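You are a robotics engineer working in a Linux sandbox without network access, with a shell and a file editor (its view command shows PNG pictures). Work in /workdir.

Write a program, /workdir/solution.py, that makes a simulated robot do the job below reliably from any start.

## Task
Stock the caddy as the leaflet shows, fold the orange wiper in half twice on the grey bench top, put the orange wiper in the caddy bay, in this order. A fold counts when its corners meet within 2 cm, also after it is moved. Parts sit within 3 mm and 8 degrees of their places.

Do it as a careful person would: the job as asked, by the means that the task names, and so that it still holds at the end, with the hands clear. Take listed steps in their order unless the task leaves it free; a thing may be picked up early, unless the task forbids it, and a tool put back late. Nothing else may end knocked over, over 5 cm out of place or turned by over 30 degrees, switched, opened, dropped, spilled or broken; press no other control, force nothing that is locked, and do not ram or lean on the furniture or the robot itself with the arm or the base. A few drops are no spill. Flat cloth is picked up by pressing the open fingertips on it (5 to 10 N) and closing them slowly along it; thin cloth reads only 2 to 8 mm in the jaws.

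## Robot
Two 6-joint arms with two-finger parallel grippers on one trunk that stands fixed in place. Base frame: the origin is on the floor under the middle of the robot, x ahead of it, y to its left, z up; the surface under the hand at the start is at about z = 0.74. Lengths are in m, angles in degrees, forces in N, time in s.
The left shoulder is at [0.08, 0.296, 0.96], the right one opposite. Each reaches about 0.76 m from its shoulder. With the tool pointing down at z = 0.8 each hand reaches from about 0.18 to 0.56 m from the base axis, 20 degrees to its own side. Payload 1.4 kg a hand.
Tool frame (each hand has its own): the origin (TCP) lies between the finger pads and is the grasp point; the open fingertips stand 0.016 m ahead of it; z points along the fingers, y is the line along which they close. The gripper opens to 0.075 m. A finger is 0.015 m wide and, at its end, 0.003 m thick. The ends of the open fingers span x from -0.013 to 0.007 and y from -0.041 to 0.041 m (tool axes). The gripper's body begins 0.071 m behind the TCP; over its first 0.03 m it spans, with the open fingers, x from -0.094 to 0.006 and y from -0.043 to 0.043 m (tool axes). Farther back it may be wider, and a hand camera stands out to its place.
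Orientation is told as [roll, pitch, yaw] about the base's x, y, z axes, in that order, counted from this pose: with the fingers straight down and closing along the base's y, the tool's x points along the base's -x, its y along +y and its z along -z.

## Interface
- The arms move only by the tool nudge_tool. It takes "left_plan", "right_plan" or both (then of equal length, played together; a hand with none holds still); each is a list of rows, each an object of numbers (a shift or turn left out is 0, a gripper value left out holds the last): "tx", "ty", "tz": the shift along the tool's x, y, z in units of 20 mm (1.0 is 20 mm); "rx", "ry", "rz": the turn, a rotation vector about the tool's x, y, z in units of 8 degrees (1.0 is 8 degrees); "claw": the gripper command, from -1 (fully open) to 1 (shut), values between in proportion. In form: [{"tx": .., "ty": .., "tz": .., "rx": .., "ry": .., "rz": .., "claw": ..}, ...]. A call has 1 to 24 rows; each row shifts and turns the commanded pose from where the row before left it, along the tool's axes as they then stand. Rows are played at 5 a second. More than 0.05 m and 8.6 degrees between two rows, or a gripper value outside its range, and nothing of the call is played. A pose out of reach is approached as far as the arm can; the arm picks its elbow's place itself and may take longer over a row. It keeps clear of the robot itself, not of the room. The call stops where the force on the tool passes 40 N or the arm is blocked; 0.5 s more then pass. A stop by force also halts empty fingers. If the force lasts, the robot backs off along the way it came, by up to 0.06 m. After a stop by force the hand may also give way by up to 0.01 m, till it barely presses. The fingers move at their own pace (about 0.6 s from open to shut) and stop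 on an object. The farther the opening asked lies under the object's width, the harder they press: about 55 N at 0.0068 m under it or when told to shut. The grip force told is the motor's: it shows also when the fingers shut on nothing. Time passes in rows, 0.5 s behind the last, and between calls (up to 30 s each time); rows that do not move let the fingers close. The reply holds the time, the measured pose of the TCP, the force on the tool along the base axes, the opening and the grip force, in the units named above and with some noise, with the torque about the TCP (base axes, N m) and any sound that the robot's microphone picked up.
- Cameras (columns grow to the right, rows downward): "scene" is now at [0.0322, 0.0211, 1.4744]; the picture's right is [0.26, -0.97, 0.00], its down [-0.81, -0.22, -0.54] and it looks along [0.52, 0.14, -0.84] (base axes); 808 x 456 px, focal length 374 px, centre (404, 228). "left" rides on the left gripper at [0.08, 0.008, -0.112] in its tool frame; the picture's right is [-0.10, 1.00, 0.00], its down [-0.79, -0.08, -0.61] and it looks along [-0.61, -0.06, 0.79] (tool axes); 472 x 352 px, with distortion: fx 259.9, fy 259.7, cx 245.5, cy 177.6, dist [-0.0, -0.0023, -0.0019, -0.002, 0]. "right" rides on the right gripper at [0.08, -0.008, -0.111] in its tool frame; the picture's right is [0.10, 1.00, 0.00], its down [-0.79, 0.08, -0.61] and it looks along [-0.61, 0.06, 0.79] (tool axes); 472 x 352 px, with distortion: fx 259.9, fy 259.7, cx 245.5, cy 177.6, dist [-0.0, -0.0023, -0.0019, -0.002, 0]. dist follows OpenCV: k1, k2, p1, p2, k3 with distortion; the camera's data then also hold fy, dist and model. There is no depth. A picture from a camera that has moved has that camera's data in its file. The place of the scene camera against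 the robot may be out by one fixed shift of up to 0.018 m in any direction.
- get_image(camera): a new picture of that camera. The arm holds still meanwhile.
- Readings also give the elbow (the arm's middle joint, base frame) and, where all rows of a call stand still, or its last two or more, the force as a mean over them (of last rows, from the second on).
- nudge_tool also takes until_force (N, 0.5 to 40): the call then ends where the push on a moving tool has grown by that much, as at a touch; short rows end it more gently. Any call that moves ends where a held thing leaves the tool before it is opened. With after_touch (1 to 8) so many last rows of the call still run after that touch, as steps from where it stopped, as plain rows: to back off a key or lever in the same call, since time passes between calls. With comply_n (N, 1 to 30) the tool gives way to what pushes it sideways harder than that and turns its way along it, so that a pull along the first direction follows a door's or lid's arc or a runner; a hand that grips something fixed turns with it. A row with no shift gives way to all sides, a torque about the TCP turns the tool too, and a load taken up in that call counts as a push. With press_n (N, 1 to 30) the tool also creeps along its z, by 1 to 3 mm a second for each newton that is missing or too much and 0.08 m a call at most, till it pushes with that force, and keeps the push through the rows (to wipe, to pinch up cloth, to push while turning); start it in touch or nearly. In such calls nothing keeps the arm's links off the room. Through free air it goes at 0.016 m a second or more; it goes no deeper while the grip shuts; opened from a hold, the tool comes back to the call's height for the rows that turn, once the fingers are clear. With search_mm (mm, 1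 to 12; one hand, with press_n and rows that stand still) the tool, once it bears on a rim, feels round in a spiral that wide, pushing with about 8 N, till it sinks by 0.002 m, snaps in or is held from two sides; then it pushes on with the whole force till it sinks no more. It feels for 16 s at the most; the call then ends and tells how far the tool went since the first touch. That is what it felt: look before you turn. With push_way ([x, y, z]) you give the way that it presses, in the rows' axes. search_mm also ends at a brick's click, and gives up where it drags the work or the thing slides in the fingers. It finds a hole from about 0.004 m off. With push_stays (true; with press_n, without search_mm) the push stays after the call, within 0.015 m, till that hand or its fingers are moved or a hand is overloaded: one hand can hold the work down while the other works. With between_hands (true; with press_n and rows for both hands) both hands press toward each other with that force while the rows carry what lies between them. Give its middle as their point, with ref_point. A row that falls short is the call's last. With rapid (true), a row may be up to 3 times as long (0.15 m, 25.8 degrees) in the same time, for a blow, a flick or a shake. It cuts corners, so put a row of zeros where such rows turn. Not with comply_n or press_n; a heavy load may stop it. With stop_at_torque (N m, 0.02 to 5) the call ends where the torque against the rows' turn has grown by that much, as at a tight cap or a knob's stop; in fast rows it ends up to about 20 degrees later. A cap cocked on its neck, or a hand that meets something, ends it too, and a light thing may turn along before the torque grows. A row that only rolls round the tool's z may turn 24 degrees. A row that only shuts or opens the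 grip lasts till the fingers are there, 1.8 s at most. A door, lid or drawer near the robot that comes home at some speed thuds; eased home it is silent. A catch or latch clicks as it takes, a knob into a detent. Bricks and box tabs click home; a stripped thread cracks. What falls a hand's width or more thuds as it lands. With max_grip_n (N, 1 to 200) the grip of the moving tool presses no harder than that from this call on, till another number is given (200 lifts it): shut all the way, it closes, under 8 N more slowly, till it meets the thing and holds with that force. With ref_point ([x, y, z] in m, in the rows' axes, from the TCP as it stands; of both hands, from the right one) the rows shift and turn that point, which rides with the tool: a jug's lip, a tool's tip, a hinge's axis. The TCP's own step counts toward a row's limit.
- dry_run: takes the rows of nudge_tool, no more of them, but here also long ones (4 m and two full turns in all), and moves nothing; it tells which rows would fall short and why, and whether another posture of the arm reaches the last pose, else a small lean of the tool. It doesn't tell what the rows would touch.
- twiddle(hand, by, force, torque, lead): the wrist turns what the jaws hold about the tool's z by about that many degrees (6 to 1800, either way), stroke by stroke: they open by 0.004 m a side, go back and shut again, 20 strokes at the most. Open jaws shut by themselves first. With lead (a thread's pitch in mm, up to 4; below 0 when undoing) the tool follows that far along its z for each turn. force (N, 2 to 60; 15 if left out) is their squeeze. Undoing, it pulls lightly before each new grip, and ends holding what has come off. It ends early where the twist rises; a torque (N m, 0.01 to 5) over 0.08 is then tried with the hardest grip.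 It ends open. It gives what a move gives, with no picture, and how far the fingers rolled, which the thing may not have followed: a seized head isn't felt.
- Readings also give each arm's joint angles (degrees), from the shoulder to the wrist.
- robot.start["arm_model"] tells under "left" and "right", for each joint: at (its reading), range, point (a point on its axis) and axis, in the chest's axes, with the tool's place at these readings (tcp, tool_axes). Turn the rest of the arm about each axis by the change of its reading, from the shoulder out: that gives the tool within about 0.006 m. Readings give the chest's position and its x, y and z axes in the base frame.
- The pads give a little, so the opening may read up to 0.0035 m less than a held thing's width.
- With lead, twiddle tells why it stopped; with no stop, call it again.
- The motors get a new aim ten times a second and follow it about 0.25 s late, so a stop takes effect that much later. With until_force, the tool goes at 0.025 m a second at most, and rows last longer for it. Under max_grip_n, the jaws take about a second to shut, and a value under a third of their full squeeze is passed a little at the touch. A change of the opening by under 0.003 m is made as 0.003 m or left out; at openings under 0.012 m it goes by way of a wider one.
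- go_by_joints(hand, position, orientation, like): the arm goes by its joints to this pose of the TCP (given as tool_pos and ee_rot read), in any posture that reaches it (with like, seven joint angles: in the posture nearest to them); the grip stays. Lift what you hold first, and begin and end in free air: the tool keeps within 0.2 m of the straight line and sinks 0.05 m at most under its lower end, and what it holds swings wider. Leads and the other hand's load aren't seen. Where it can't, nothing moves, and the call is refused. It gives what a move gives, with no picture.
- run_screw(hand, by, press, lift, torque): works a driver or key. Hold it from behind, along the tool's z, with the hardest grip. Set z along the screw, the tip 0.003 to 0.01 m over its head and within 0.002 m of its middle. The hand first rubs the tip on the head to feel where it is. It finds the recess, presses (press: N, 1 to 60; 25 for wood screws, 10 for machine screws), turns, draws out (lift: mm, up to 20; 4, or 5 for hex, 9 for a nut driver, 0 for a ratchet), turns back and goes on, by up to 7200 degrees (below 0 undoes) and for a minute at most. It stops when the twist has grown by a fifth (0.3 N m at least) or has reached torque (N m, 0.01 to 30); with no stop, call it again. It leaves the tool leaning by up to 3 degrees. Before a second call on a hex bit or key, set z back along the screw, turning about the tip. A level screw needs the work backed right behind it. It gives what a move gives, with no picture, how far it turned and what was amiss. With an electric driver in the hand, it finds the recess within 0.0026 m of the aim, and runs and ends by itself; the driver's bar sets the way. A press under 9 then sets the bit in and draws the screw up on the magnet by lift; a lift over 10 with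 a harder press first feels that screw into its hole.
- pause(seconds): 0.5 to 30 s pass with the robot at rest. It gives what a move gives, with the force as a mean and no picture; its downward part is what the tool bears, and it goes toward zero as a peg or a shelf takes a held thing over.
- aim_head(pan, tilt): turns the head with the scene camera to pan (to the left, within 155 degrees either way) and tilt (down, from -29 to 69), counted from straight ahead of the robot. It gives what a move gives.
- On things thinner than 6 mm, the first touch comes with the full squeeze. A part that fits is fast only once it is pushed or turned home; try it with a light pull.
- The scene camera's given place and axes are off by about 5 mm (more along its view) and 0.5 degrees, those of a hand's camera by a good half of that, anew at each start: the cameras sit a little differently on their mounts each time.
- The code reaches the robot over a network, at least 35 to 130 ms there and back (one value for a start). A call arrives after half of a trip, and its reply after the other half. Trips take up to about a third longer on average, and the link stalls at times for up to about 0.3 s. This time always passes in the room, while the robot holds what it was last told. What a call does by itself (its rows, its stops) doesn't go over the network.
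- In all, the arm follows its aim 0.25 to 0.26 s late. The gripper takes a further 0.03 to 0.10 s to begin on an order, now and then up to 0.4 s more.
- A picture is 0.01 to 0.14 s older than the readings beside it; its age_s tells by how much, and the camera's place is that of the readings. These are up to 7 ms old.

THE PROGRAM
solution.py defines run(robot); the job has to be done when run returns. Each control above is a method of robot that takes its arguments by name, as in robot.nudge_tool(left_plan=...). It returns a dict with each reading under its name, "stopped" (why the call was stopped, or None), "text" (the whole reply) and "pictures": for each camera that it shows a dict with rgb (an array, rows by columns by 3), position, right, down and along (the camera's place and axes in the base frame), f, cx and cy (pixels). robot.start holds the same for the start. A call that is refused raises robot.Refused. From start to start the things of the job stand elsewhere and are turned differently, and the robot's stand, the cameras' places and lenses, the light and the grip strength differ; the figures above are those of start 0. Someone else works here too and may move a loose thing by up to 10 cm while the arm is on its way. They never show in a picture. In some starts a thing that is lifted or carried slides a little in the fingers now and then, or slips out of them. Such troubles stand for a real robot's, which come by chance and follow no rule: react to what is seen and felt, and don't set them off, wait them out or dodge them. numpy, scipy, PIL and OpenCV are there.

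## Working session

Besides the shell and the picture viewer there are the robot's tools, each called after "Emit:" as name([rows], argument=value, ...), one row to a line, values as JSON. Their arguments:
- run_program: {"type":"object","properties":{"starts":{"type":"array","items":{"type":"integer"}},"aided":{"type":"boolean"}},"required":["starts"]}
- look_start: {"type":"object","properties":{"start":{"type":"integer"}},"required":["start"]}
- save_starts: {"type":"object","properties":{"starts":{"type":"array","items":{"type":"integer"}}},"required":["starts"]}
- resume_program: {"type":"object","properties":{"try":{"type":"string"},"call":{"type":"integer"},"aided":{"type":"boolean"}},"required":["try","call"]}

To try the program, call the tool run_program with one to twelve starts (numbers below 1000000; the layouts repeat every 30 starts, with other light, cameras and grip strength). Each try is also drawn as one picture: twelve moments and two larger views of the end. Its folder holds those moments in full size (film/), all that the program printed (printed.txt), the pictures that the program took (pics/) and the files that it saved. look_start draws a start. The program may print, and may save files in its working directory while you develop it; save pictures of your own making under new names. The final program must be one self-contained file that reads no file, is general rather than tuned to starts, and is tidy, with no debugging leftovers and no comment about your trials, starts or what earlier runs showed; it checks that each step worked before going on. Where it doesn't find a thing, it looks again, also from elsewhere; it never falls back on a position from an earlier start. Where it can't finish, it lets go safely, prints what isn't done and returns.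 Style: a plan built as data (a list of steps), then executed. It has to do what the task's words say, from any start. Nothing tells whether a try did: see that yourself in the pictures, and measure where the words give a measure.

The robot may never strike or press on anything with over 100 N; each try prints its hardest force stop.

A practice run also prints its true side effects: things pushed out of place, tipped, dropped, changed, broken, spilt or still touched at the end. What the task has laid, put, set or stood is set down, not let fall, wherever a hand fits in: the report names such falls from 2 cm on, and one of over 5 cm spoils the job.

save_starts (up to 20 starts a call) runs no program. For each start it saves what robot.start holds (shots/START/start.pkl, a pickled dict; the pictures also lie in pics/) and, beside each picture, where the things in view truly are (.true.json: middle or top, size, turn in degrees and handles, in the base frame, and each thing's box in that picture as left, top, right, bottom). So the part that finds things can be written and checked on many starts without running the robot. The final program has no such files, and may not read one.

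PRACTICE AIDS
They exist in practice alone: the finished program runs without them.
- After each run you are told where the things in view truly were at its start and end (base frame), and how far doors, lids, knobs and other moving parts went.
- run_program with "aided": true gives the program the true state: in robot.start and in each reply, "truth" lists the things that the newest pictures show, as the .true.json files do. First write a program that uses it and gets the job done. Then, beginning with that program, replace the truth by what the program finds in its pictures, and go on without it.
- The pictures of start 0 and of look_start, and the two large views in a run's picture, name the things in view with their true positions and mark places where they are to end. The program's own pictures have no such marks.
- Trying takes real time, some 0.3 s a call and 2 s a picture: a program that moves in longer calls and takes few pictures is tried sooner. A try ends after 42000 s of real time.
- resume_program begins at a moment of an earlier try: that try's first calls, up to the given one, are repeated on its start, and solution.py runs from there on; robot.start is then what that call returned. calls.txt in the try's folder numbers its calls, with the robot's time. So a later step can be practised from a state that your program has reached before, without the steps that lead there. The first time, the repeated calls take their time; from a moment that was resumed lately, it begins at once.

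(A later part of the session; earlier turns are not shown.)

Emit:
run_program(starts=[25,6,1,2,5,15,10,22,0,3,4,7], aided=true)

```text
start 25: the program ran to its end; ended at 639 s after 342 calls; force stops 0; side effects: care grease is still touched; picture: runs/137_start25/film.png
truly, at the start (base frame, m): oil bottle middle [0.507, 0.265, 0.784], turned -85.0 degrees; spirit bottle middle [0.41, 0.229, 0.778], turned -69.0 degrees; grease pot middle [0.462, 0.385, 0.764], turned 4.0 degrees; polish bottle middle [0.58, 0.252, 0.774], turned -128.0 degrees; swab tube middle [0.555, 0.142, 0.78], turned 46.0 degrees; brass brush middle [0.453, 0.217, 0.781], turned -90.0 degrees; go gauge middle [0.301, 0.254, 0.773], turned -85.0 degrees; loupe middle [0.197, 0.29, 0.761], turned 62.0 degrees; no-go gauge middle [0.254, 0.328, 0.773], turned -67.0 degrees; bristle brush middle [0.225, 0.215, 0.781], turned -93.0 degrees; orange wiper middle [0.373, -0.197, 0.763], its own corners [[0.375, -0.222, 0.741], [0.304, -0.263, 0.741], [0.411, -0.177, 0.748], [0.425, -0.092, 0.741]], 23% lying open; grey bench top top [0.498, -0.16, 0.74], turned -90.0 degrees; caddy bay top [0.298, 0.055, 0.744], turned -90.0 degrees; care caddy middle [0.348, 0.055, 0.752], turned -90.0 degrees; leaflet middle [0.707, -0.02, 0.873], turned -88.0 degrees
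truly, at the end (base frame, m): oil bottle middle [0.47, 0.129, 0.788], turned -103.0 degrees; spirit bottle middle [0.47, 0.091, 0.781], turned -134.0 degrees; grease pot middle [0.318, 0.327, 0.885], turned -37.0 degrees; polish bottle middle [0.58, 0.252, 0.774], turned -128.0 degrees; swab tube middle [0.555, 0.142, 0.78], turned 46.0 degrees; brass brush middle [0.453, 0.217, 0.781], turned -90.0 degrees; go gauge middle [0.301, 0.254, 0.773], turned -85.0 degrees; loupe middle [0.197, 0.29, 0.761], turned 62.0 degrees; no-go gauge middle [0.254, 0.328, 0.773], turned -67.0 degrees; bristle brush middle [0.225, 0.215, 0.781], turned -93.0 degrees; orange wiper middle [0.373, -0.197, 0.763], its own corners [[0.375, -0.222, 0.741], [0.304, -0.263, 0.741], [0.411, -0.177, 0.748], [0.425, -0.092, 0.741]], 23% lying open; grey bench top top [0.498, -0.16, 0.74], turned -90.0 degrees; caddy bay top [0.299, 0.055, 0.744], turned -90.0 degrees; care caddy middle [0.349, 0.055, 0.752], turned -90.0 degrees

start 6: the program ran to its end; ended at 522 s after 217 calls; force stops 0; side effects: none; picture: runs/137_start6/film.png
truly, at the start (base frame, m): oil bottle middle [0.556, 0.306, 0.784], turned 54.0 degrees; spirit bottle middle [0.795, 0.426, 0.778], turned -130.0 degrees; grease pot middle [0.399, 0.462, 0.764], turned -112.0 degrees; polish bottle middle [0.328, 0.315, 0.774], turned -159.0 degrees; swab tube middle [0.443, 0.383, 0.78], turned 158.0 degrees; brass brush middle [0.502, 0.376, 0.781], turned -59.0 degrees; go gauge middle [0.495, 0.333, 0.773], turned -95.0 degrees; loupe middle [0.649, 0.418, 0.761], turned 76.0 degrees; no-go gauge middle [0.351, 0.364, 0.773], turned -58.0 degrees; bristle brush middle [0.405, 0.322,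 0.781], turned -78.0 degrees; orange wiper middle [0.6, -0.101, 0.763], its own corners [[0.59, -0.102, 0.742], [0.541, -0.19, 0.746], [0.63, -0.075, 0.759], [0.63, 0.018, 0.744]], 25% lying open; caddy bay top [0.448, 0.155, 0.744], turned -90.0 degrees; care caddy middle [0.498, 0.155, 0.752], turned -90.0 degrees
truly, at the end (base frame, m): oil bottle middle [0.621, 0.229, 0.788], turned 41.0 degrees; spirit bottle middle [0.621, 0.192, 0.781], turned -119.0 degrees; grease pot middle [0.621, 0.154, 0.768], turned -108.0 degrees; polish bottle middle [0.62, 0.118, 0.778], turned 89.0 degrees; swab tube middle [0.621, 0.08, 0.784], turned 146.0 degrees; brass brush middle [0.572, 0.228, 0.785], turned -69.0 degrees; go gauge middle [0.572, 0.191, 0.776], turned -136.0 degrees; loupe middle [0.571, 0.155, 0.765], turned 51.0 degrees; no-go gauge middle [0.571, 0.118, 0.777], turned -97.0 degrees; bristle brush middle [0.571, 0.082, 0.785], turned -104.0 degrees; orange wiper middle [0.6, -0.101, 0.763], its own corners [[0.59, -0.102, 0.742], [0.541, -0.19, 0.746], [0.63, -0.075, 0.759], [0.63, 0.018, 0.744]], 25% lying open; caddy bay top [0.448, 0.155, 0.744], turned -90.0 degrees; care caddy middle [0.498, 0.155, 0.752], turned -90.0 degrees; leaflet middle [0.807, 0.154, 0.873], turned -77.0 degrees

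start 1: the program ran to its end; ended at 293 s after 182 calls; force stops 0; side effects: none; picture: runs/137_start1/film.png
truly, at the start (base frame, m): oil bottle middle [0.482, 0.333, 0.784], turned 59.0 degrees; grease pot middle [0.513, 0.272, 0.764], turned -103.0 degrees; polish bottle middle [0.621, 0.205, 0.774], turned 28.0 degrees; swab tube middle [0.294, 0.373, 0.78], turned 173.0 degrees; brass brush middle [0.423, 0.301, 0.781], turned -76.0 degrees; go gauge middle [0.285, 0.298, 0.773], turned -120.0 degrees; loupe middle [0.555, 0.34, 0.761], turned -21.0 degrees; no-go gauge middle [0.323, 0.33, 0.773], turned -71.0 degrees; bristle brush middle [0.371, 0.283, 0.781], turned -89.0 degrees; orange wiper middle [0.482, -0.222, 0.766], its own corners [[0.471, -0.211, 0.741], [0.436, -0.305, 0.741], [0.522, -0.212, 0.741], [0.487, -0.108, 0.741]], 19% lying open; grey bench top top [0.548, -0.11, 0.74], turned -90.0 degrees; caddy bay top [0.348, 0.105, 0.744], turned -90.0 degrees; care caddy middle [0.398, 0.105, 0.752], turned -90.0 degrees
truly, at the end (base frame, m): oil bottle middle [0.519, 0.179, 0.788], turned 41.0 degrees; spirit bottle middle [0.52, 0.143, 0.781], turned 126.0 degrees; grease pot middle [0.521, 0.106, 0.768], turned 179.0 degrees; polish bottle middle [0.52, 0.068, 0.778], turned -38.0 degrees; swab tube middle [0.52, 0.031, 0.784], turned 48.0 degrees; brass brush middle [0.471, 0.179, 0.785], turned -88.0 degrees; go gauge middle [0.47, 0.143, 0.776], turned 167.0 degrees; loupe middle [0.471, 0.106, 0.765], turned -35.0 degrees; no-go gauge middle [0.47, 0.068, 0.777], turned -174.0 degrees; bristle brush middle [0.471, 0.031, 0.785], turned -98.0 degrees; orange wiper middle [0.482, -0.222, 0.766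], its own corners [[0.471, -0.211, 0.741], [0.436, -0.305, 0.741], [0.522, -0.212, 0.741], [0.487, -0.108, 0.741]], 19% lying open; grey bench top top [0.548, -0.11, 0.74], turned -90.0 degrees; caddy bay top [0.348, 0.105, 0.744], turned -90.0 degrees; care caddy middle [0.398, 0.105, 0.752], turned -90.0 degrees; leaflet middle [0.767, 0.106, 0.873], turned -90.0 degrees

start 2: the program ran to its end; ended at 111 s after 51 calls; force stops 0; side effects: care spirit is still touched; picture: runs/137_start2/film.png
truly, at the start (base frame, m): oil bottle middle [0.673, 0.097, 0.784], turned -25.0 degrees; spirit bottle middle [0.434, 0.396, 0.778], turned 99.0 degrees; grease pot middle [0.646, 0.214, 0.764], turned 51.0 degrees; polish bottle middle [0.497, 0.35, 0.774], turned -48.0 degrees; swab tube middle [0.575, 0.346, 0.78], turned -146.0 degrees; brass brush middle [0.493, 0.302, 0.781], turned -73.0 degrees; go gauge middle [0.363, 0.246, 0.773], turned -62.0 degrees; loupe middle [0.504, 0.241, 0.761], turned 89.0 degrees; no-go gauge middle [0.283, 0.22, 0.773], turned -106.0 degrees; bristle brush middle [0.436, 0.254, 0.781], turned -82.0 degrees; orange wiper middle [0.546, -0.233, 0.764], its own corners [[0.55, -0.258, 0.741], [0.528, -0.312, 0.744], [0.571, -0.208, 0.751], [0.534, -0.111, 0.741]], 25% lying open; grey bench top top [0.598, -0.16, 0.74], turned -90.0 degrees; caddy bay top [0.398, 0.055, 0.744], turned -90.0 degrees; care caddy middle [0.448, 0.055, 0.752], turned -90.0 degrees
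truly, at the end (base frame, m): oil bottle middle [0.57, 0.128, 0.788], turned -35.0 degrees; spirit bottle middle [0.282, 0.331, 1.143], turned 53.0 degrees; grease pot middle [0.646, 0.214, 0.764], turned 51.0 degrees; polish bottle middle [0.497, 0.35, 0.774], turned -48.0 degrees; swab tube middle [0.575, 0.346, 0.78], turned -146.0 degrees; brass brush middle [0.493, 0.302, 0.781], turned -73.0 degrees; go gauge middle [0.363, 0.246, 0.773], turned -62.0 degrees; loupe middle [0.504, 0.241, 0.761], turned 89.0 degrees; no-go gauge middle [0.283, 0.22, 0.773], turned -106.0 degrees; bristle brush middle [0.436, 0.254, 0.781], turned -82.0 degrees; orange wiper middle [0.546, -0.233, 0.764], its own corners [[0.55, -0.258, 0.741], [0.528, -0.312, 0.744], [0.571, -0.208, 0.751], [0.534, -0.111, 0.741]], 25% lying open; grey bench top top [0.598, -0.16, 0.74], turned -90.0 degrees; caddy bay top [0.398, 0.055, 0.744], turned -90.0 degrees

start 5: the program ran to its end; ended at 292 s after 147 calls; force stops 0; side effects: care grease is still touched; picture: runs/137_start5/film.png
truly, at the start (base frame, m): oil bottle middle [0.484, 0.358, 0.784], turned 125.0 degrees; spirit bottle middle [0.522, 0.534, 0.778], turned -100.0 degrees; grease pot middle [0.558, 0.401, 0.764], turned -142.0 degrees; polish bottle middle [0.389, 0.493, 0.774], turned 100.0 degrees; swab tube middle [0.729, 0.411, 0.78], turned -170.0 degrees; brass brush middle [0.505, 0.45, 0.781], turned -93.0 degrees; go gauge middle [0.408, 0.442, 0.773], turned -98.0 degrees; loupe middle [0.614, 0.388, 0.761], turned 88.0 degrees; no-go gauge middle [0.298, 0.451, 0.773], turned -85.0 degrees; bristle brush middle [0.367, 0.337, 0.781], turned -95.0 degrees; orange wiper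 middle [0.541, -0.046, 0.763], its own corners [[0.544, -0.053, 0.743], [0.485, -0.125, 0.741], [0.559, -0.022, 0.741], [0.564, 0.069, 0.741]], 24% lying open; caddy bay top [0.398, 0.205, 0.744], turned -90.0 degrees; care caddy middle [0.448, 0.205, 0.752], turned -90.0 degrees
truly, at the end (base frame, m): oil bottle middle [0.569, 0.279, 0.788], turned 113.0 degrees; spirit bottle middle [0.57, 0.243, 0.781], turned -101.0 degrees; grease pot middle [0.301, 0.33, 1.138], turned -142.0 degrees; polish bottle middle [0.389, 0.493, 0.774], turned 100.0 degrees; swab tube middle [0.729, 0.411, 0.78], turned -170.0 degrees; brass brush middle [0.505, 0.45, 0.781], turned -93.0 degrees; go gauge middle [0.408, 0.442, 0.773], turned -98.0 degrees; loupe middle [0.614, 0.388, 0.761], turned 88.0 degrees; no-go gauge middle [0.298, 0.451, 0.773], turned -85.0 degrees; bristle brush middle [0.367, 0.337, 0.781], turned -95.0 degrees; orange wiper middle [0.541, -0.046, 0.763], its own corners [[0.544, -0.053, 0.743], [0.485, -0.125, 0.741], [0.559, -0.022, 0.741], [0.564, 0.069, 0.741]], 24% lying open; grey bench top top [0.598, -0.01, 0.74], turned -90.0 degrees; caddy bay top [0.398, 0.205, 0.744], turned -90.0 degrees

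start 15: the program ran to its end; ended at 557 s after 219 calls; force stops 0; side effects: none; picture: runs/137_start15/film.png
truly, at the start (base frame, m): oil bottle middle [0.523, 0.217, 0.784], turned 109.0 degrees; spirit bottle middle [0.594, 0.31, 0.778], turned -38.0 degrees; grease pot middle [0.623, 0.209, 0.764], turned -127.0 degrees; polish bottle middle [0.395, 0.28, 0.774], turned 78.0 degrees; swab tube middle [0.46, 0.299, 0.78], turned -11.0 degrees; brass brush middle [0.523, 0.279, 0.781], turned -75.0 degrees; go gauge middle [0.341, 0.217, 0.773], turned -99.0 degrees; loupe middle [0.345, 0.321, 0.761], turned -153.0 degrees; no-go gauge middle [0.343, 0.267, 0.773], turned -120.0 degrees; bristle brush middle [0.425, 0.228, 0.781], turned -87.0 degrees; orange wiper middle [0.539, -0.325, 0.765], its own corners [[0.526, -0.315, 0.741], [0.492, -0.413, 0.741], [0.579, -0.31, 0.741], [0.567, -0.213, 0.748]], 19% lying open; grey bench top top [0.598, -0.16, 0.74], turned -90.0 degrees; caddy bay top [0.398, 0.055, 0.744], turned -90.0 degrees; care caddy middle [0.448, 0.055, 0.752], turned -90.0 degrees
truly, at the end (base frame, m): oil bottle middle [0.576, 0.264, 0.755], turned 4.0 degrees; spirit bottle middle [0.548, 0.154, 0.781], turned -54.0 degrees; grease pot middle [0.553, 0.117, 0.768], turned 171.0 degrees; polish bottle middle [0.559, 0.079, 0.778], turned 17.0 degrees; swab tube middle [0.564, 0.043, 0.784], turned -64.0 degrees; go gauge middle [0.498, 0.146, 0.777], turned -151.0 degrees; loupe middle [0.504, 0.109, 0.765], turned 108.0 degrees; no-go gauge middle [0.51, 0.073, 0.777], turned -137.0 degrees; bristle brush middle [0.514, 0.035, 0.785], turned -90.0 degrees; orange wiper middle [0.539, -0.325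, 0.765], its own corners [[0.526, -0.315, 0.741], [0.492, -0.413, 0.741], [0.579, -0.31, 0.741], [0.567, -0.213, 0.748]], 19% lying open; grey bench top top [0.598, -0.16, 0.74], turned -90.0 degrees; caddy bay top [0.382, 0.092, 0.744], turned -82.0 degrees; care caddy middle [0.432, 0.099, 0.752], turned -82.0 degrees; leaflet middle [0.791, -0.063, 0.873], turned -92.0 degrees

start 10: the program ran to its end; ended at 593 s after 323 calls; force stops 0; side effects: none; picture: runs/137_start10/film.png
truly, at the start (base frame, m): oil bottle middle [0.657, 0.218, 0.784], turned -141.0 degrees; spirit bottle middle [0.432, 0.379, 0.778], turned 60.0 degrees; grease pot middle [0.621, 0.282, 0.764], turned 175.0 degrees; polish bottle middle [0.462, 0.266, 0.774], turned -141.0 degrees; brass brush middle [0.516, 0.292, 0.781], turned -58.0 degrees; go gauge middle [0.35, 0.187, 0.773], turned -100.0 degrees; loupe middle [0.541, 0.198, 0.761], turned 136.0 degrees; no-go gauge middle [0.447, 0.313, 0.773], turned -69.0 degrees; bristle brush middle [0.448, 0.192, 0.781], turned -62.0 degrees; orange wiper middle [0.545, -0.233, 0.762], its own corners [[0.55, -0.249, 0.741], [0.5, -0.331, 0.749], [0.569, -0.22, 0.741], [0.552, -0.126, 0.741]], 21% lying open; grey bench top top [0.648, -0.16, 0.74], turned -90.0 degrees; caddy bay top [0.448, 0.055, 0.744], turned -90.0 degrees; care caddy middle [0.498, 0.055, 0.752], turned -90.0 degrees
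truly, at the end (base frame, m): oil bottle middle [0.657, 0.218, 0.784], turned -141.0 degrees; spirit bottle middle [0.432, 0.379, 0.778], turned 60.0 degrees; grease pot middle [0.621, 0.282, 0.764], turned 175.0 degrees; polish bottle middle [0.462, 0.266, 0.774], turned -141.0 degrees; swab tube middle [0.716, 0.376, 0.78], turned 49.0 degrees; brass brush middle [0.516, 0.292, 0.781], turned -58.0 degrees; go gauge middle [0.35, 0.187, 0.773], turned -100.0 degrees; loupe middle [0.541, 0.198, 0.761], turned 136.0 degrees; no-go gauge middle [0.447, 0.313, 0.773], turned -69.0 degrees; bristle brush middle [0.448, 0.192, 0.781], turned -62.0 degrees; orange wiper middle [0.412, -0.234, 0.743], its own corners [[0.36, -0.381, 0.741], [0.331, -0.381, 0.744], [0.331, -0.085, 0.741], [0.37, -0.087, 0.746]], 54% lying open; grey bench top top [0.648, -0.16, 0.74], turned -90.0 degrees; caddy bay top [0.448, 0.055, 0.744], turned -90.0 degrees

start 22: the program ran to its end; ended at 376 s after 197 calls; force stops 0; side effects: none; picture: runs/137_start22/film.png
truly, at the start (base frame, m): oil bottle middle [0.51, 0.236, 0.784], turned -8.0 degrees; spirit bottle middle [0.483, 0.383, 0.778], turned -88.0 degrees; grease pot middle [0.6, 0.145, 0.764], turned -93.0 degrees; polish bottle middle [0.619, 0.246, 0.774], turned 14.0 degrees; swab tube middle [0.284, 0.372, 0.78], turned 147.0 degrees; brass brush middle [0.437, 0.232, 0.781], turned -111.0 degrees; go gauge middle [0.317, 0.189, 0.773], turned -103.0 degrees; loupe middle [0.303, 0.226, 0.761], turned 92.0 degrees; no-go gauge middle [0.312, 0.273, 0.773], turned -71.0 degrees; bristle brush middle [0.441, 0.19, 0.781], turned -72.0 degrees; orange wiper middle [0.458, -0.279,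 0.765], its own corners [[0.468, -0.284, 0.741], [0.403, -0.355, 0.741], [0.501, -0.26, 0.76], [0.473, -0.17, 0.741]], 19% lying open; grey bench top top [0.548, -0.16, 0.74], turned -90.0 degrees; caddy bay top [0.348, 0.055, 0.744], turned -90.0 degrees; care caddy middle [0.398, 0.055, 0.752], turned -90.0 degrees
truly, at the end (base frame, m): oil bottle middle [0.51, 0.236, 0.784], turned -8.0 degrees; spirit bottle middle [0.483, 0.383, 0.778], turned -88.0 degrees; grease pot middle [0.6, 0.145, 0.764], turned -93.0 degrees; polish bottle middle [0.619, 0.246, 0.774], turned 14.0 degrees; swab tube middle [0.284, 0.372, 0.78], turned 147.0 degrees; brass brush middle [0.437, 0.232, 0.781], turned -111.0 degrees; go gauge middle [0.317, 0.189, 0.773], turned -103.0 degrees; loupe middle [0.303, 0.226, 0.761], turned 92.0 degrees; no-go gauge middle [0.312, 0.273, 0.773], turned -71.0 degrees; bristle brush middle [0.441, 0.19, 0.781], turned -72.0 degrees; orange wiper middle [0.338, 0.03, 0.754], its own corners [[0.35, -0.039, 0.745], [0.28, 0.103, 0.77], [0.285, 0.126, 0.77], [0.286, 0.109, 0.746]], 26% lying open; grey bench top top [0.548, -0.16, 0.74], turned -90.0 degrees; caddy bay top [0.348, 0.055, 0.744], turned -90.0 degrees

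start 0: the program ran to its end; ended at 589 s after 324 calls; force stops 0; side effects: none; picture: runs/137_start0/film.png
truly, at the start (base frame, m): spirit bottle middle [0.304, 0.44, 0.778], turned 89.0 degrees; grease pot middle [0.709, 0.355, 0.764], turned -65.0 degrees; polish bottle middle [0.298, 0.344, 0.774], turned 88.0 degrees; swab tube middle [0.407, 0.429, 0.78], turned 78.0 degrees; brass brush middle [0.587, 0.288, 0.781], turned -69.0 degrees; go gauge middle [0.465, 0.403, 0.773], turned -94.0 degrees; loupe middle [0.537, 0.34, 0.761], turned -34.0 degrees; no-go gauge middle [0.393, 0.343, 0.773], turned -64.0 degrees; bristle brush middle [0.352, 0.333, 0.781], turned -68.0 degrees; orange wiper middle [0.424, -0.151, 0.764], its own corners [[0.425, -0.152, 0.741], [0.429, -0.251, 0.747], [0.478, -0.137, 0.753], [0.371, -0.069, 0.741]], 18% lying open; grey bench top top [0.598, -0.06, 0.74], turned -90.0 degrees; caddy bay top [0.398, 0.155, 0.744], turned -90.0 degrees; care caddy middle [0.448, 0.155, 0.752], turned -90.0 degrees
truly, at the end (base frame, m): oil bottle middle [0.612, 0.344, 0.784], turned -157.0 degrees; spirit bottle middle [0.304, 0.44, 0.778], turned 89.0 degrees; grease pot middle [0.709, 0.355, 0.764], turned -65.0 degrees; polish bottle middle [0.298, 0.344, 0.774], turned 88.0 degrees; swab tube middle [0.407, 0.429, 0.78], turned 78.0 degrees; brass brush middle [0.587, 0.288, 0.781], turned -69.0 degrees; go gauge middle [0.465, 0.403, 0.773], turned -94.0 degrees; loupe middle [0.537, 0.34, 0.761], turned -34.0 degrees; no-go gauge middle [0.393, 0.343, 0.773], turned -64.0 degrees; bristle brush middle [0.352, 0.333, 0.781], turned -68.0 degrees; orange wiper middle [0.399, 0.135, 0.757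], its own corners [[0.357, 0.217, 0.764], [0.329, 0.199, 0.745], [0.371, 0.129, 0.745], [0.373, 0.161, 0.745]], 24% lying open; grey bench top top [0.598, -0.06, 0.74], turned -90.0 degrees; caddy bay top [0.398, 0.155, 0.744], turned -90.0 degrees

start 3: the program ran to its end; ended at 685 s after 361 calls; force stops 0; side effects: none; picture: runs/137_start3/film.png
truly, at the start (base frame, m): oil bottle middle [0.387, 0.395, 0.784], turned -43.0 degrees; spirit bottle middle [0.698, 0.391, 0.778], turned 142.0 degrees; grease pot middle [0.318, 0.297, 0.764], turned -92.0 degrees; polish bottle middle [0.565, 0.319, 0.774], turned 123.0 degrees; swab tube middle [0.467, 0.314, 0.78], turned 97.0 degrees; brass brush middle [0.62, 0.351, 0.781], turned -60.0 degrees; go gauge middle [0.36, 0.285, 0.773], turned -116.0 degrees; loupe middle [0.678, 0.327, 0.761], turned 93.0 degrees; no-go gauge middle [0.41, 0.291, 0.773], turned -69.0 degrees; bristle brush middle [0.571, 0.239, 0.781], turned -63.0 degrees; orange wiper middle [0.599, -0.229, 0.763], its own corners [[0.594, -0.241, 0.742], [0.592, -0.314, 0.741], [0.639, -0.219, 0.741], [0.57, -0.114, 0.741]], 22% lying open; grey bench top top [0.648, -0.11, 0.74], turned -90.0 degrees; caddy bay top [0.448, 0.105, 0.744], turned -90.0 degrees; care caddy middle [0.498, 0.105, 0.752], turned -90.0 degrees
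truly, at the end (base frame, m): oil bottle middle [0.387, 0.395, 0.784], turned -43.0 degrees; spirit bottle middle [0.698, 0.391, 0.778], turned 142.0 degrees; grease pot middle [0.318, 0.297, 0.764], turned -92.0 degrees; polish bottle middle [0.565, 0.319, 0.774], turned 123.0 degrees; swab tube middle [0.467, 0.314, 0.78], turned 97.0 degrees; brass brush middle [0.62, 0.351, 0.781], turned -60.0 degrees; go gauge middle [0.36, 0.285, 0.773], turned -116.0 degrees; loupe middle [0.678, 0.327, 0.761], turned 93.0 degrees; no-go gauge middle [0.41, 0.291, 0.773], turned -69.0 degrees; bristle brush middle [0.571, 0.239, 0.781], turned -63.0 degrees; orange wiper middle [0.492, -0.214, 0.743], its own corners [[0.323, -0.099, 0.75], [0.372, -0.347, 0.742], [0.653, -0.329, 0.741], [0.613, -0.045, 0.742]], 92% lying open; grey bench top top [0.648, -0.11, 0.74], turned -90.0 degrees; caddy bay top [0.448, 0.105, 0.744], turned -90.0 degrees

start 4: the program ran to its end; ended at 576 s after 315 calls; force stops 0; side effects: none; picture: runs/137_start4/film.png
truly, at the start (base frame, m): oil bottle middle [0.644, 0.328, 0.784], turned 156.0 degrees; spirit bottle middle [0.38, 0.391, 0.778], turned 57.0 degrees; grease pot middle [0.551, 0.257, 0.764], turned 90.0 degrees; polish bottle middle [0.31, 0.408, 0.774], turned 50.0 degrees; swab tube middle [0.603, 0.235, 0.78], turned -153.0 degrees; brass brush middle [0.478, 0.303, 0.781], turned -66.0 degrees; go gauge middle [0.411, 0.321, 0.773], turned -60.0 degrees; loupe middle [0.293, 0.254, 0.761], turned 95.0 degrees; no-go gauge middle [0.303, 0.348, 0.773], turned -78.0 degrees; bristle brush middle [0.462, 0.245, 0.781], turned -114.0 degrees; orange wiper middle [0.481, -0.258, 0.769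], its own corners [[0.482, -0.264, 0.741], [0.432, -0.335, 0.745], [0.512, -0.3, 0.741], [0.541, -0.16, 0.742]], 18% lying open; grey bench top top [0.598, -0.11, 0.74], turned -90.0 degrees; caddy bay top [0.398, 0.105, 0.744], turned -90.0 degrees; care caddy middle [0.448, 0.105, 0.752], turned -90.0 degrees
truly, at the end (base frame, m): oil bottle middle [0.644, 0.328, 0.784], turned 156.0 degrees; spirit bottle middle [0.38, 0.391, 0.778], turned 57.0 degrees; grease pot middle [0.551, 0.257, 0.764], turned 90.0 degrees; polish bottle middle [0.31, 0.408, 0.774], turned 50.0 degrees; swab tube middle [0.603, 0.235, 0.78], turned -153.0 degrees; brass brush middle [0.478, 0.303, 0.781], turned -66.0 degrees; go gauge middle [0.411, 0.321, 0.773], turned -60.0 degrees; loupe middle [0.293, 0.254, 0.761], turned 95.0 degrees; no-go gauge middle [0.303, 0.348, 0.773], turned -78.0 degrees; bristle brush middle [0.462, 0.245, 0.781], turned -114.0 degrees; orange wiper middle [0.417, -0.159, 0.743], its own corners [[0.566, -0.022, 0.741], [0.541, -0.292, 0.754], [0.292, -0.299, 0.741], [0.304, -0.02, 0.741]], 90% lying open; grey bench top top [0.598, -0.11, 0.74], turned -90.0 degrees; caddy bay top [0.398, 0.105, 0.744], turned -90.0 degrees

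start 7: the program ran to its end; ended at 565 s after 302 calls; force stops 0; side effects: none; picture: runs/137_start7/film.png
truly, at the start (base frame, m): oil bottle middle [0.527, 0.409, 0.784], turned -39.0 degrees; spirit bottle middle [0.327, 0.471, 0.778], turned 145.0 degrees; grease pot middle [0.615, 0.465, 0.764], turned 28.0 degrees; polish bottle middle [0.488, 0.348, 0.774], turned -71.0 degrees; swab tube middle [0.668, 0.354, 0.78], turned -70.0 degrees; brass brush middle [0.418, 0.415, 0.781], turned -82.0 degrees; go gauge middle [0.352, 0.348, 0.773], turned -96.0 degrees; loupe middle [0.531, 0.511, 0.761], turned 18.0 degrees; no-go gauge middle [0.378, 0.454, 0.773], turned -55.0 degrees; bristle brush middle [0.398, 0.359, 0.781], turned -86.0 degrees; orange wiper middle [0.448, -0.138, 0.76], its own corners [[0.449, -0.149, 0.741], [0.394, -0.229, 0.745], [0.455, -0.099, 0.774], [0.455, -0.026, 0.741]], 23% lying open; grey bench top top [0.598, -0.01, 0.74], turned -90.0 degrees; caddy bay top [0.398, 0.205, 0.744], turned -90.0 degrees; care caddy middle [0.448, 0.205, 0.752], turned -90.0 degrees
truly, at the end (base frame, m): oil bottle middle [0.527, 0.409, 0.784], turned -39.0 degrees; spirit bottle middle [0.327, 0.471, 0.778], turned 145.0 degrees; grease pot middle [0.615, 0.465, 0.764], turned 28.0 degrees; polish bottle middle [0.488, 0.348, 0.774], turned -71.0 degrees; swab tube middle [0.668, 0.354, 0.78], turned -70.0 degrees; brass brush middle [0.418, 0.415, 0.781], turned -82.0 degrees; go gauge middle [0.352, 0.348, 0.773], turned -96.0 degrees; loupe middle [0.531, 0.511, 0.761], turned 18.0 degrees; no-go gauge middle [0.378, 0.454, 0.773], turned -55.0 degrees; bristle brush middle [0.398, 0.359, 0.781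], turned -86.0 degrees; orange wiper middle [0.489, -0.172, 0.748], its own corners [[0.587, -0.025, 0.741], [0.611, -0.269, 0.761], [0.36, -0.328, 0.741], [0.401, -0.059, 0.741]], 72% lying open; grey bench top top [0.598, -0.01, 0.74], turned -90.0 degrees; caddy bay top [0.398, 0.205, 0.744], turned -90.0 degrees
```

```bash
cd /workdir/runs; for n in 25 6 1 2 5 15; do echo == $n; grep -E "TROUB|STOCKED|SURVEY|PARTS|detour" 137_start$n/log.txt | sed -E 's/np.float64//g; s/array//g; s/^\[[0-9]*s (c[0-9]*) t([0-9]*)[.0-9]*\]/\1 t\2/; s/ +/ /g' | cut -c1-130 | tr '\n' ';' | sed 's/STOCKED/+/g; s/ True//g'; echo; done; cd ../dev; ./RR.sh 12 | grep -E "start(10|22|0|3|4|7):"
```

```text
== 25
c56 t104 SURVEY ['loupe'];c73 t129 + oil bottle;c90 t153 + spirit bottle;c118 t245 TROUBLE grease pot the grease pot does not go into its socket;c172 t344 TROUBLE grease pot the grease pot does not go into its socket;c244 t466 TROUBLE grease pot the grease pot does not go into its socket;c297 t555 TROUBLE grease pot the grease pot does not go into its socket;c342 t639 PARTS 2;
== 6
c13 t20 SURVEY [];c29 t60 + oil bottle;c44 t102 TROUBLE spirit bottle a move was cut short (stopped in row 5 (left hand): the held thing left the tool; the commanded pos;c54 t122 TROUBLE grease pot the grease pot cannot be put down as it is held;c56 t126 detour grease pot [0.4854 0.4665 0.74 ] [0. 0. 1.] 31.7;c72 t155 TROUBLE grease pot the grease pot cannot be put down as it is held;c74 t158 detour grease pot [0.4854 0.4665 0.74 ] [0. 0. 1.] 31.7;c98 t217 + grease pot;c114 t261 + polish bottle;c130 t303 + swab tube;c147 t344 + brass brush;c167 t391 + go gauge;c185 t438 + loupe;c201 t479 + no-go gauge;c217 t521 + bristle brush;c217 t521 PARTS 10;
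== 1
c9 t15 SURVEY [];c26 t39 + oil bottle;c43 t69 + spirit bottle;c60 t97 + grease pot;c77 t125 + polish bottle;c97 t159 + swab tube;c114 t185 + brass brush;c131 t210 + go gauge;c148 t237 + loupe;c165 t264 + no-go gauge;c182 t293 + bristle brush;c182 t293 PARTS 10;
== 2
c11 t16 SURVEY [];c27 t56 + oil bottle;c37 t75 TROUBLE spirit bottle the spirit bottle cannot be put down as it is held;c41 t85 TROUBLE spirit bottle the spirit bottle cannot be put down as it is held;c45 t96 TROUBLE spirit bottle the spirit bottle cannot be put down as it is held;c49 t106 TROUBLE spirit bottle the spirit bottle cannot be put down as it is held;c51 t111 PARTS 1;
== 5
c11 t18 SURVEY [];c37 t85 + oil bottle;c55 t112 + spirit bottle;c81 t183 TROUBLE grease pot the grease pot does not go into its socket;c102 t217 TROUBLE grease pot the grease pot does not go into its socket;c123 t251 TROUBLE grease pot the grease pot does not go into its socket;c144 t285 TROUBLE grease pot the grease pot does not go into its socket;c147 t292 PARTS 2;
== 15
c11 t21 SURVEY [];c19 t35 TROUBLE oil bottle a move was cut short (stopped in row 6 (left hand): the held thing left the tool; the commanded pose is;c30 t76 TROUBLE oil bottle the oil bottle is not where it should be;c41 t95 TROUBLE oil bottle the hand finds no way with the oil bottle;c43 t101 TROUBLE oil bottle the hand finds no way with the oil bottle;c61 t147 + spirit bottle;c77 t187 + grease pot;c94 t231 + polish bottle;c110 t273 + swab tube;c110 t273 TROUBLE brass brush the hand finds no way with the brass brush;c112 t279 TROUBLE brass brush the hand finds no way with the brass brush;c114 t284 TROUBLE brass brush the hand finds no way with the brass brush;c116 t288 TROUBLE brass brush the hand finds no way with the brass brush;c135 t330 + go gauge;c156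 t379 + loupe;c164 t394 TROUBLE no-go gauge a move was cut short (stopped in row 5 (left hand): the held thing left the tool; the commanded pose;c185 t445 + no-go gauge;c207 t523 TROUBLE bristle brush the bristle brush does not go into its socket;c219 t556 + bristle brush;c219 t556 PARTS 8;
137_start0: unfold+c81 fold1(29/26)+c99 fold2(40)- unfold- drawback+c264 fold1(21/15)+c282 fold2(18)+c303 stow(91)+c324 t 588.5
137_start10: !he_wiper_where_it_lies unfold- unfold- drawback- drawback- drawback- smooth- drawback+c304 fold1(29/39)+c323 t 592.7
137_start22: unfold- smooth- drawback+c138 fold1(6/8)+c155 fold2(23)+c176 stow(179)+c197 t 375.4
137_start3: unfold- unfold- unfold- fetch- unfold- t 684.5
137_start4: unfold- !id_not_catch_the_wiper smooth- smooth- smooth- unfold- drawback- smooth- drawback- t 576.3
137_start7: unfold- drawback- smooth- drawback+c151 fold1(17/10)+c170 fold2(25)+c192 stow(157)- fetch- unfold- t 565.0
```

```bash
cd /workdir/runs; for n in 6 1 15; do echo == $n; grep -E "\] (over|in|sought|down) " 137_start$n/log.txt | sed -E 's/np.float64//g; s/array//g; s/^\[[0-9]*s (c[0-9]*) t([0-9]*)[.0-9]*\]/\1/; s/ +/ /g; s/\[ /[/g' | cut -c1-130; done
```

```text
== 6
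c25 over oil bo est [-0.7 -0.1 21.6] true [0. 0. 21.] tilt 0 F [-0.5 0. 0.5] lean 30
c26 sought oil bo est [4.5 -0.7 -0.3] true [2.1 -0.7 0. ] tilt 1 F [-1.7 -0.4 5.5] lean 33
c41 over spirit est [-2.2 0.8 17.5] true [-1.1 1.9 17.5] tilt 2 F [0. -0.6 0.7] lean 71
c42 sought spirit est [6.8 -1.7 -2.3] true [2. 1.1 0.5] tilt 4 F [-1.3 0.5 5.3] lean 76
c94 over grease est [0. 3.4 19.6] true [0.7 2.1 18.5] tilt 1 F [-0.2 -0.6 0.8] lean 45
c95 sought grease est [7.4 0.6 -0.2] true [2.1 -0.7 0.5] tilt 3 F [-0.9 0.5 5.6] lean 47
c110 over polish est [0.6 -1.1 16.7] true [1.3 0.4 16.5] tilt 3 F [-1.8 -1.5 0.4] lean 35
c111 sought polish est [5.3 -2.6 -0.3] true [2.2 2.2 0.5] tilt 2 F [-1.9 -1.1 5.7] lean 36
c126 over swab t est [-0.2 0.5 22.7] true [0.1 1. 21. ] tilt 0 F [0.5 0.3 -0.9] lean 40
c127 sought swab t est [7.9 -3.7 -0.1] true [2.9 -1.2 0. ] tilt 1 F [-0.8 0.6 5.5] lean 46
c143 over brass est [1.1 -0.7 20.1] true [1. 0. 20.] tilt 1 F [-0.2 -0.1 0.6] lean 21
c144 sought brass est [4. -2.3 -0.2] true [3. -0.9 0. ] tilt 2 F [-0.9 -0.2 5.7] lean 23
c159 over go gau est [-0.8 -2.1 19.5] true [-3.4 -2.2 21.5] tilt 3 F [0.5 0.5 -0.5] lean 33
c160 sought go gau est [-6.1 1.3 12.1] true [-1.9 1.1 17.5] tilt 5 F [0.9 -0.1 5.7] lean 38
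c161 down go gau est [-7.1 1.9 10.9] true [-8.8 2.6 18.5] tilt 9 F [2.9 -1.7 11.1] lean 34
c164 over go gau est [-3.3 -1.4 -0.3] true [-5. 0.4 7.5] tilt 11 F [-1.9 3.3 0.4] lean 31
c181 over loupe est [-0.5 -1.4 21.3] true [-3.9 -1. 22. ] tilt 1 F [-0.9 0.2 0.2] lean 54
c182 sought loupe est [6. -0.1 -1.3] true [-0.3 1. 0. ] tilt 2 F [-0.7 -0.5 5.4] lean 62
c197 over no-go est [-0.3 0.7 21.9] true [-0.4 0.9 22.5] tilt 1 F [-0. -0.2 -0.2] lean 23
c198 sought no-go est [5.3 1.1 -2.5] true [-0.4 0.9 0.5] tilt 1 F [-0.5 -0.2 5.4] lean 32
c213 over bristl est [1.2 1.1 23.3] true [0.2 2.2 22. ] tilt 1 F [-0.4 -0.1 0.1] lean 31
c214 sought bristl est [6.6 -2.4 0.1] true [3.7 1.5 1. ] tilt 5 F [-1.9 -0.2 5.7] lean 33
== 1
c21 over oil bo est [0.3 0.1 21.4] true [-0.3 1. 21. ] tilt 0 F [0.3 0.8 0. ] lean 14
c22 in oil bo est [-0. 0.6 9. ] true [-0.3 1. 9. ] tilt 1 F [0.9 -0.2 0.1] lean 15
c23 down oil bo est [0.3 -0.1 -0.2] true [-0. -0. 0.] tilt 1 F [0.5 -0.8 2.9] lean 15
c38 over spirit est [0.4 -1.7 17.9] true [-1. -0.1 18.5] tilt 1 F [0.6 -0.9 -0.6] lean 35
c39 in spirit est [0.7 -0.4 17.4] true [-2. 0.9 17.5] tilt 0 F [-0.8 0.1 6.2] lean 36
c40 sought spirit est [2.4 -1.5 -0.4] true [-1. 1. 0.5] tilt 0 F [-0.5 -0.7 4.2] lean 36
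c55 over grease est [2.1 -2.7 21.9] true [0.8 -1.1 21.5] tilt 1 F [-0.4 0.7 -0.4] lean 25
c56 in grease est [1. -0.2 9.2] true [-0.8 1.1 9.5] tilt 1 F [0.8 0.4 0. ] lean 26
c57 down grease est [1. 0.4 -0. ] true [-0.7 2.1 0.5] tilt 0 F [0.8 -0.2 2.4] lean 26
c72 over polish est [-1.6 -1.2 19.3] true [-0. -0. 18.5] tilt 1 F [0.4 1. -0.1] lean 29
c73 in polish est [-0.1 -0.3 8.4] true [1.2 0.7 7.5] tilt 1 F [-0.9 -0.9 0.1] lean 29
c74 down polish est [0.8 -1.5 0.3] true [0.3 1. 0.5] tilt 0 F [-2.4 -1.8 1. ] lean 30
c92 over swab t est [0.3 -0.6 21.9] true [-2.6 -1.1 23. ] tilt 2 F [-1. -1. -0.6] lean 29
c93 in swab t est [1.4 0.1 10.1] true [-1.9 0.7 11. ] tilt 2 F [-0.3 -0.1 -0.3] lean 30
c94 down swab t est [1.4 1. -1. ] true [-0.9 0.4 0. ] tilt 2 F [0.3 -0.3 1.3] lean 30
c109 over brass est [-1.6 1.2 21. ] true [-2.3 1.7 21. ] tilt 1 F [-0.2 0.1 0.1] lean 20
c110 in brass est [0.5 0.1 10.5] true [-0.2 1. 10. ] tilt 1 F [1.2 -0.2 0.1] lean 21
c111 down brass est [0.8 0. -0. ] true [-0. -0. 0.] tilt 1 F [-0.8 0.7 2.1] lean 21
c126 over go gau est [1.3 -0.9 21.8] true [1. -0.2 22.5] tilt 0 F [0.2 -0.2 -0.1] lean 1
c127 in go gau est [-0.4 -0. 10.7] true [-1. 0.2 11.5] tilt 0 F [0.2 -0.5 0.1] lean 1
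c128 down go gau est [-0.3 0.3 -0.7] true [-1. 0.2 0.5] tilt 0 F [-0.8 -0.5 1.5] lean 1
c143 over loupe est [-0.2 -1.5 21.5] true [1. 0.2 22. ] tilt 1 F [-0.9 0.4 0.3] lean 15
c144 in loupe est [-1. -1.1 7.2] true [-0.2 1. 8. ] tilt 0 F [-0.2 -0.8 -0.3] lean 14
c145 down loupe est [-0.7 -0.5 -0.7] true [0.8 1.1 0. ] tilt 0 F [-0.8 -0.6 5.4] lean 15
c160 over no-go est [-0.5 -1.2 20.2] true [0.1 -1. 20.5] tilt 0 F [-0.8 -0.8 0.2] lean 10
c161 in no-go est [0.3 -0.1 11.3] true [-0. -0. 11.5] tilt 0 F [-0.1 0.8 0.2] lean 10
c162 down no-go est [-0.2 -0.1 -0.3] true [-0. -0. 0.5] tilt 0 F [0. -0.6 4. ] lean 10
c177 over bristl est [0.5 -1.8 23.6] true [1.7 -2.6 22. ] tilt 0 F [-1.6 0.8 0.3] lean 20
c178 in bristl est [-1.1 -0. 11.1] true [-0. -0. 10.] tilt 0 F [-0. 0.1 0.9] lean 20
c179 down bristl est [-0.6 -0.3 1.1] true [1. 0.3 0. ] tilt 0 F [-0.8 0.2 4.1] lean 21
== 15
c26 over oil bo est [-2. -0.8 19. ] true [-51.6 37.1 -4. ] tilt 0 F [-0.5 -0.3 0. ] lean 24
c27 sought oil bo est [1.1 -1. -32.6] true [-51.5 37.1 -4. ] tilt 0 F [-2.2 -0.2 5.6] lean 24
c57 over spirit est [0.7 1. 21.9] true [-37.6 55.1 22.5] tilt 1 F [0.1 0.9 0.3] lean 25
c58 sought spirit est [2. -0.2 -0.5] true [-36.2 53.4 0.5] tilt 3 F [-2.3 -0.3 5.8] lean 24
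c73 over grease est [0.8 -2. 20.6] true [-64.7 4.1 21.5] tilt 1 F [-0.1 -1.3 -0.5] lean 24
c74 sought grease est [1.9 0.5 -2.7] true [-64.1 5.1 0.5] tilt 1 F [-0.7 -1.1 5.6] lean 27
c90 over polish est [2.5 -2. 21.6] true [-60.4 10.1 21.5] tilt 2 F [0.5 -0.1 0.4] lean 30
c91 sought polish est [2.1 -0.8 -1.1] true [-61.9 11.6 0.5] tilt 0 F [-2.1 -1. 5.6] lean 31
c106 over swab t est [0.1 -1.2 20.2] true [-58. 28.3 20. ] tilt 1 F [0.4 0.2 0.4] lean 30
c107 sought swab t est [6.5 -2.3 -1.6] true [-54.8 29.3 0. ] tilt 1 F [-1.8 -1. 5.8] lean 31
c131 over go gau est [-0.7 -4.2 16.5] true [-56.3 -23. 18.5] tilt 1 F [-0.3 -1.6 0.1] lean 1
c132 sought go gau est [-0.1 -0.6 -1.5] true [-55.4 -18.3 0.5] tilt 2 F [-0. -1.1 5.5] lean 1
c148 over loupe est [-0.7 -1. 20.2] true [-50.5 -32. 18. ] tilt 0 F [0.1 -0.1 2.8] lean 1
c149 sought loupe est [2.3 2.3 17.5] true [-47.6 -28.3 16. ] tilt 2 F [0.4 -0.6 6.1] lean 1
c152 over loupe est [2.7 -2.2 9.6] true [-48.7 -30.7 9. ] tilt 1 F [-0. -1. 0.1] lean 1
c153 down loupe est [0.6 -0.7 -0.3] true [-48.7 -30.6 0. ] tilt 0 F [1.1 1.2 4.9] lean 1
c181 over no-go est [-1. -0.1 19.9] true [-32.4 47.5 19.5] tilt 0 F [-1.2 0.4 1. ] lean 15
c182 sought no-go est [2.1 -1.4 -0.9] true [-29.3 47.6 0.5] tilt 1 F [-1. -0.4 5.8] lean 15
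c197 over bristl est [-0.6 2.6 20.1] true [-10.3 59.5 19. ] tilt 1 F [-1. 0.6 -0.2] lean 25
c198 sought bristl est [5.9 1.2 17.4] true [-7.7 60.6 18. ] tilt 7 F [-0.7 -0.1 6. ] lean 31
c201 over bristl est [-6.7 7.7 17.4] true [-15.1 64.4 18. ] tilt 1 F [-1.7 0. 7.6] lean 23
c202 sought bristl est [-4.5 6.5 17.5] true [-12.9 63.5 18. ] tilt 2 F [-0.7 0.5 6.6] lean 24
c205 over bristl est [-3.3 -0.9 17.1] true [-12.1 56.4 18. ] tilt 2 F [-1.8 1.3 9.9] lean 25
c206 sought bristl est [0.1 -2.9 16.4] true [-9.2 55.6 17. ] tilt 6 F [-0.6 0.6 6.6] lean 25
c215 over bristl est [-2.5 1.4 17. ] true [-17.2 57. 20. ] tilt 7 F [0.3 0. 0.4] lean 26
c216 sought bristl est [5.1 -4. -1.3] true [-12.3 54.7 1. ] tilt 5 F [-0.7 -0.3 5.5] lean 29
```

```bash
cd /workdir/runs; F='s/np.float64//g; s/array//g; s/^\[[0-9]*s (c[0-9]*) t([0-9]*)[.0-9]*\]/\1/; s/ +/ /g; s/\[ /[/g'; for n in 25 5; do echo == $n; grep -E "grease|deck" 137_start$n/log.txt | grep -v find | sed -E "$F" | awk '/direct grease/{f=1} f' | cut -c1-130 | head -32; done
```

```text
== 25
c90 direct grease pot True 1.4 4.5
c93 sight 36 grease pot [0.98 0.96] err [-0.4 1.9 0. ] tilt 0.0 0
c95 sight 37 grease pot [0.95 0.96] err [-0.2 1.7 0.1] tilt 0.1 0
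c97 grip grease pot 0.028 0.0281 [-0.2 -2.2 0.6]
c101 held 38 grease pot [1.44 1.65 0.82 3.15] err [-1.7 -1.1 0.6] tilt 1.4 3
c101 deck 38 (100, ([-0. , -1. , 0.2]))
c103 held 39 grease pot [0.38 0.16 0.5 1.74] err [-2.5 0.5 0.1] tilt 1.6 3
c103 deck 39 (101, ([1.3, 0.4, -0.1]))
c104 over grease est [0.8 -0.1 21.3] true [-1.1 1.9 20.5] tilt 2 F [0.1 -0.1 0. ] lean 40
c105 in grease est [2.3 4.6 18.5] true [-0.4 7. 18.5] tilt 1 F [-0.2 -1.3 4.1] lean 41
c106 sought grease est [2.8 7.2 17.6] true [-0.6 9. 17.5] tilt 0 F [-0.3 -0.6 6.2] lean 44
c108 held 40 grease pot [0.67 0.55 0.4 1.49] err [0. 0.3 -1.4] tilt 2.1 6
c108 deck 40 (83, ([2.1, 2.6, -0.2]))
c109 over grease est [-0.7 1.9 18.2] true [-6.3 5.7 18.5] tilt 5 F [-0.4 -1.1 6.1] lean 39
c110 in grease est [2.3 5.2 17.6] true [-3.5 8.8 18.5] tilt 3 F [-0.8 -1.7 9.6] lean 41
c111 sought grease est [-0.5 1.4 16.8] true [-3.4 4.8 17.5] tilt 3 F [-0.1 -0. 6.7] lean 42
c113 held 41 grease pot [0.7 0.65 0.32 2.3 ] err [1.5 3.3 1.2] tilt 3.9 5
c113 deck 41 (79, ([2.6, 4.1, -0.5]))
c114 over grease est [-7.5 -2.6 17.9] true [-10. 0.6 18.5] tilt 0 F [-1.4 -1.3 6.4] lean 39
c115 in grease est [2.5 -1.4 15.7] true [-4.1 1.8 16.5] tilt 8 F [-1.1 -2.4 8.6] lean 41
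c116 sought grease est [9.6 -0.4 10.7] true [-0.1 2. 13.5] tilt 24 F [1.7 -1.5 6.6] lean 42
c117 down grease est [9.4 0.3 10.2] true [-0.1 2. 13.5] tilt 24 F [3.3 0.4 8.1] lean 42
c118 TROUBLE grease pot the grease pot does not go into its socket
c154 direct grease pot True 0.0 5.5
c156 held 59 grease pot [0.9 1.17 0.45 7.54] err [-1.7 6.1 6.8] tilt 0.7 22
c156 deck 59 (104, ([0.1, -0.5, 0.2]))
c158 held 60 grease pot [0. 0.03 0.1 9.69] err [-1.1 6.3 8. ] tilt 0.2 22
c158 deck 60 (97, ([1. , 0.3, 0.3]))
c159 over grease est [1.3 -3.1 22.2] true [6.1 -0.6 23.5] tilt 22 F [0. -0.6 1.1] lean 39
c160 in grease est [0.5 0.8 14.9] true [5.8 3.3 16.5] tilt 22 F [-1.4 -1. 2.9] lean 40
c161 down grease est [2.2 -0.2 14. ] true [4.8 3.3 16.5] tilt 24 F [-2.3 -3. 8.4] lean 41
c163 held 61 grease pot [0.66 0.61 0.39 2.42] err [-2.5 6.5 -0.3] tilt 1.5 21
== 5
c55 direct grease pot True 0.3 4.5
c57 sight 17 grease pot [0.93 1. ] err [0.6 -1.4 0.2] tilt 0.1 0
c59 sight 18 grease pot [0.89 0.94] err [1. -0.9 0.2] tilt 0.1 0
c61 grip grease pot 0.028 0.028 [-1.3 0.8 0.8]
c64 held 19 grease pot [1.84 1.79 0.98 1.68] err [-0.6 0.8 -0.4] tilt 0.7 3
c64 deck 19 (82, ([-0. , 0.6, -0.3]))
c66 held 20 grease pot [0.49 0.41 0.49 0.61] err [-0.3 -0.8 0.1] tilt 0.5 2
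c66 deck 20 (88, ([0.9, 2.1, 1.8]))
c67 over grease est [1.7 -4.5 18.1] true [-0.5 -3. 18.5] tilt 2 F [0.7 1. 3.1] lean 25
c68 in grease est [-1. -2. 16.9] true [-4. 0.6 17.5] tilt 2 F [-0.1 -1.7 7.2] lean 25
c69 sought grease est [-0.6 -0.3 14.1] true [-6. 0.8 16.5] tilt 11 F [0.8 -0.4 6.1] lean 29
c70 down grease est [0.2 0.2 12.9] true [-3.8 1.6 16.5] tilt 14 F [1.1 -4.3 10.7] lean 27
c72 held 21 grease pot [0.07 0.37 0.22 25.12] err [2.7 -7.4 5.7] tilt 30.7 17
c72 deck 21 (85, ([1.5, 7.5, 0.6]))
c73 over grease est [4.2 -0.9 13.9] true [-4.8 1.7 16.5] tilt 15 F [2.4 0.5 9.2] lean 25
c74 in grease est [4. -0.4 13.7] true [-4.8 1.7 16.5] tilt 14 F [2.7 -0.9 12.6] lean 26
c75 down grease est [5.3 -0.7 12.2] true [-3.8 1.6 16.5] tilt 15 F [3.2 -2.6 14.9] lean 27
c77 held 22 grease pot [0.39 0.45 0.38 26.92] err [2.1 -7. 6.8] tilt 33.4 8
c77 deck 22 0
c78 over grease est [6.7 1.8 15.8] true [-10.9 1.6 18.5] tilt 3 F [3.6 -0.8 7.6] lean 26
c79 in grease est [7.2 1.8 15.2] true [-11.9 1.7 18.5] tilt 4 F [6. 0.3 14.6] lean 26
c80 sought grease est [1.9 -4.2 17. ] true [-13.6 -3. 18.5] tilt 4 F [4.6 -0.5 6.6] lean 24
c81 TROUBLE grease pot the grease pot does not go into its socket
c84 direct grease pot True 0.0 6.0
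c86 held 24 grease pot [0.89 1.15 0.42 6.51] err [-0.6 3.3 5.4] tilt 1.2 11
c86 deck 24 (81, ([-0.4, -0.8, 0.4]))
c88 held 25 grease pot [0.55 0.46 0.38 1.95] err [-0.5 4.2 1. ] tilt 0.6 11
c88 deck 25 (96, ([0.7, 1.4, 1.9]))
c89 over grease est [0.3 -1.5 15.6] true [1. -0.2 16.5] tilt 10 F [-0.1 1.8 2.8] lean 25
c90 in grease est [1.8 -1.8 14.8] true [2. -0.3 16.5] tilt 11 F [-0.8 -2.9 4.4] lean 25
c91 down grease est [2.1 -1.9 13.2] true [0. 0. 15.5] tilt 13 F [-1.6 -0.4 9.1] lean 26
c93 held 26 grease pot [0.26 0.36 0.25 24.87] err [1.3 -2.7 12.7] tilt 27.4 12
```

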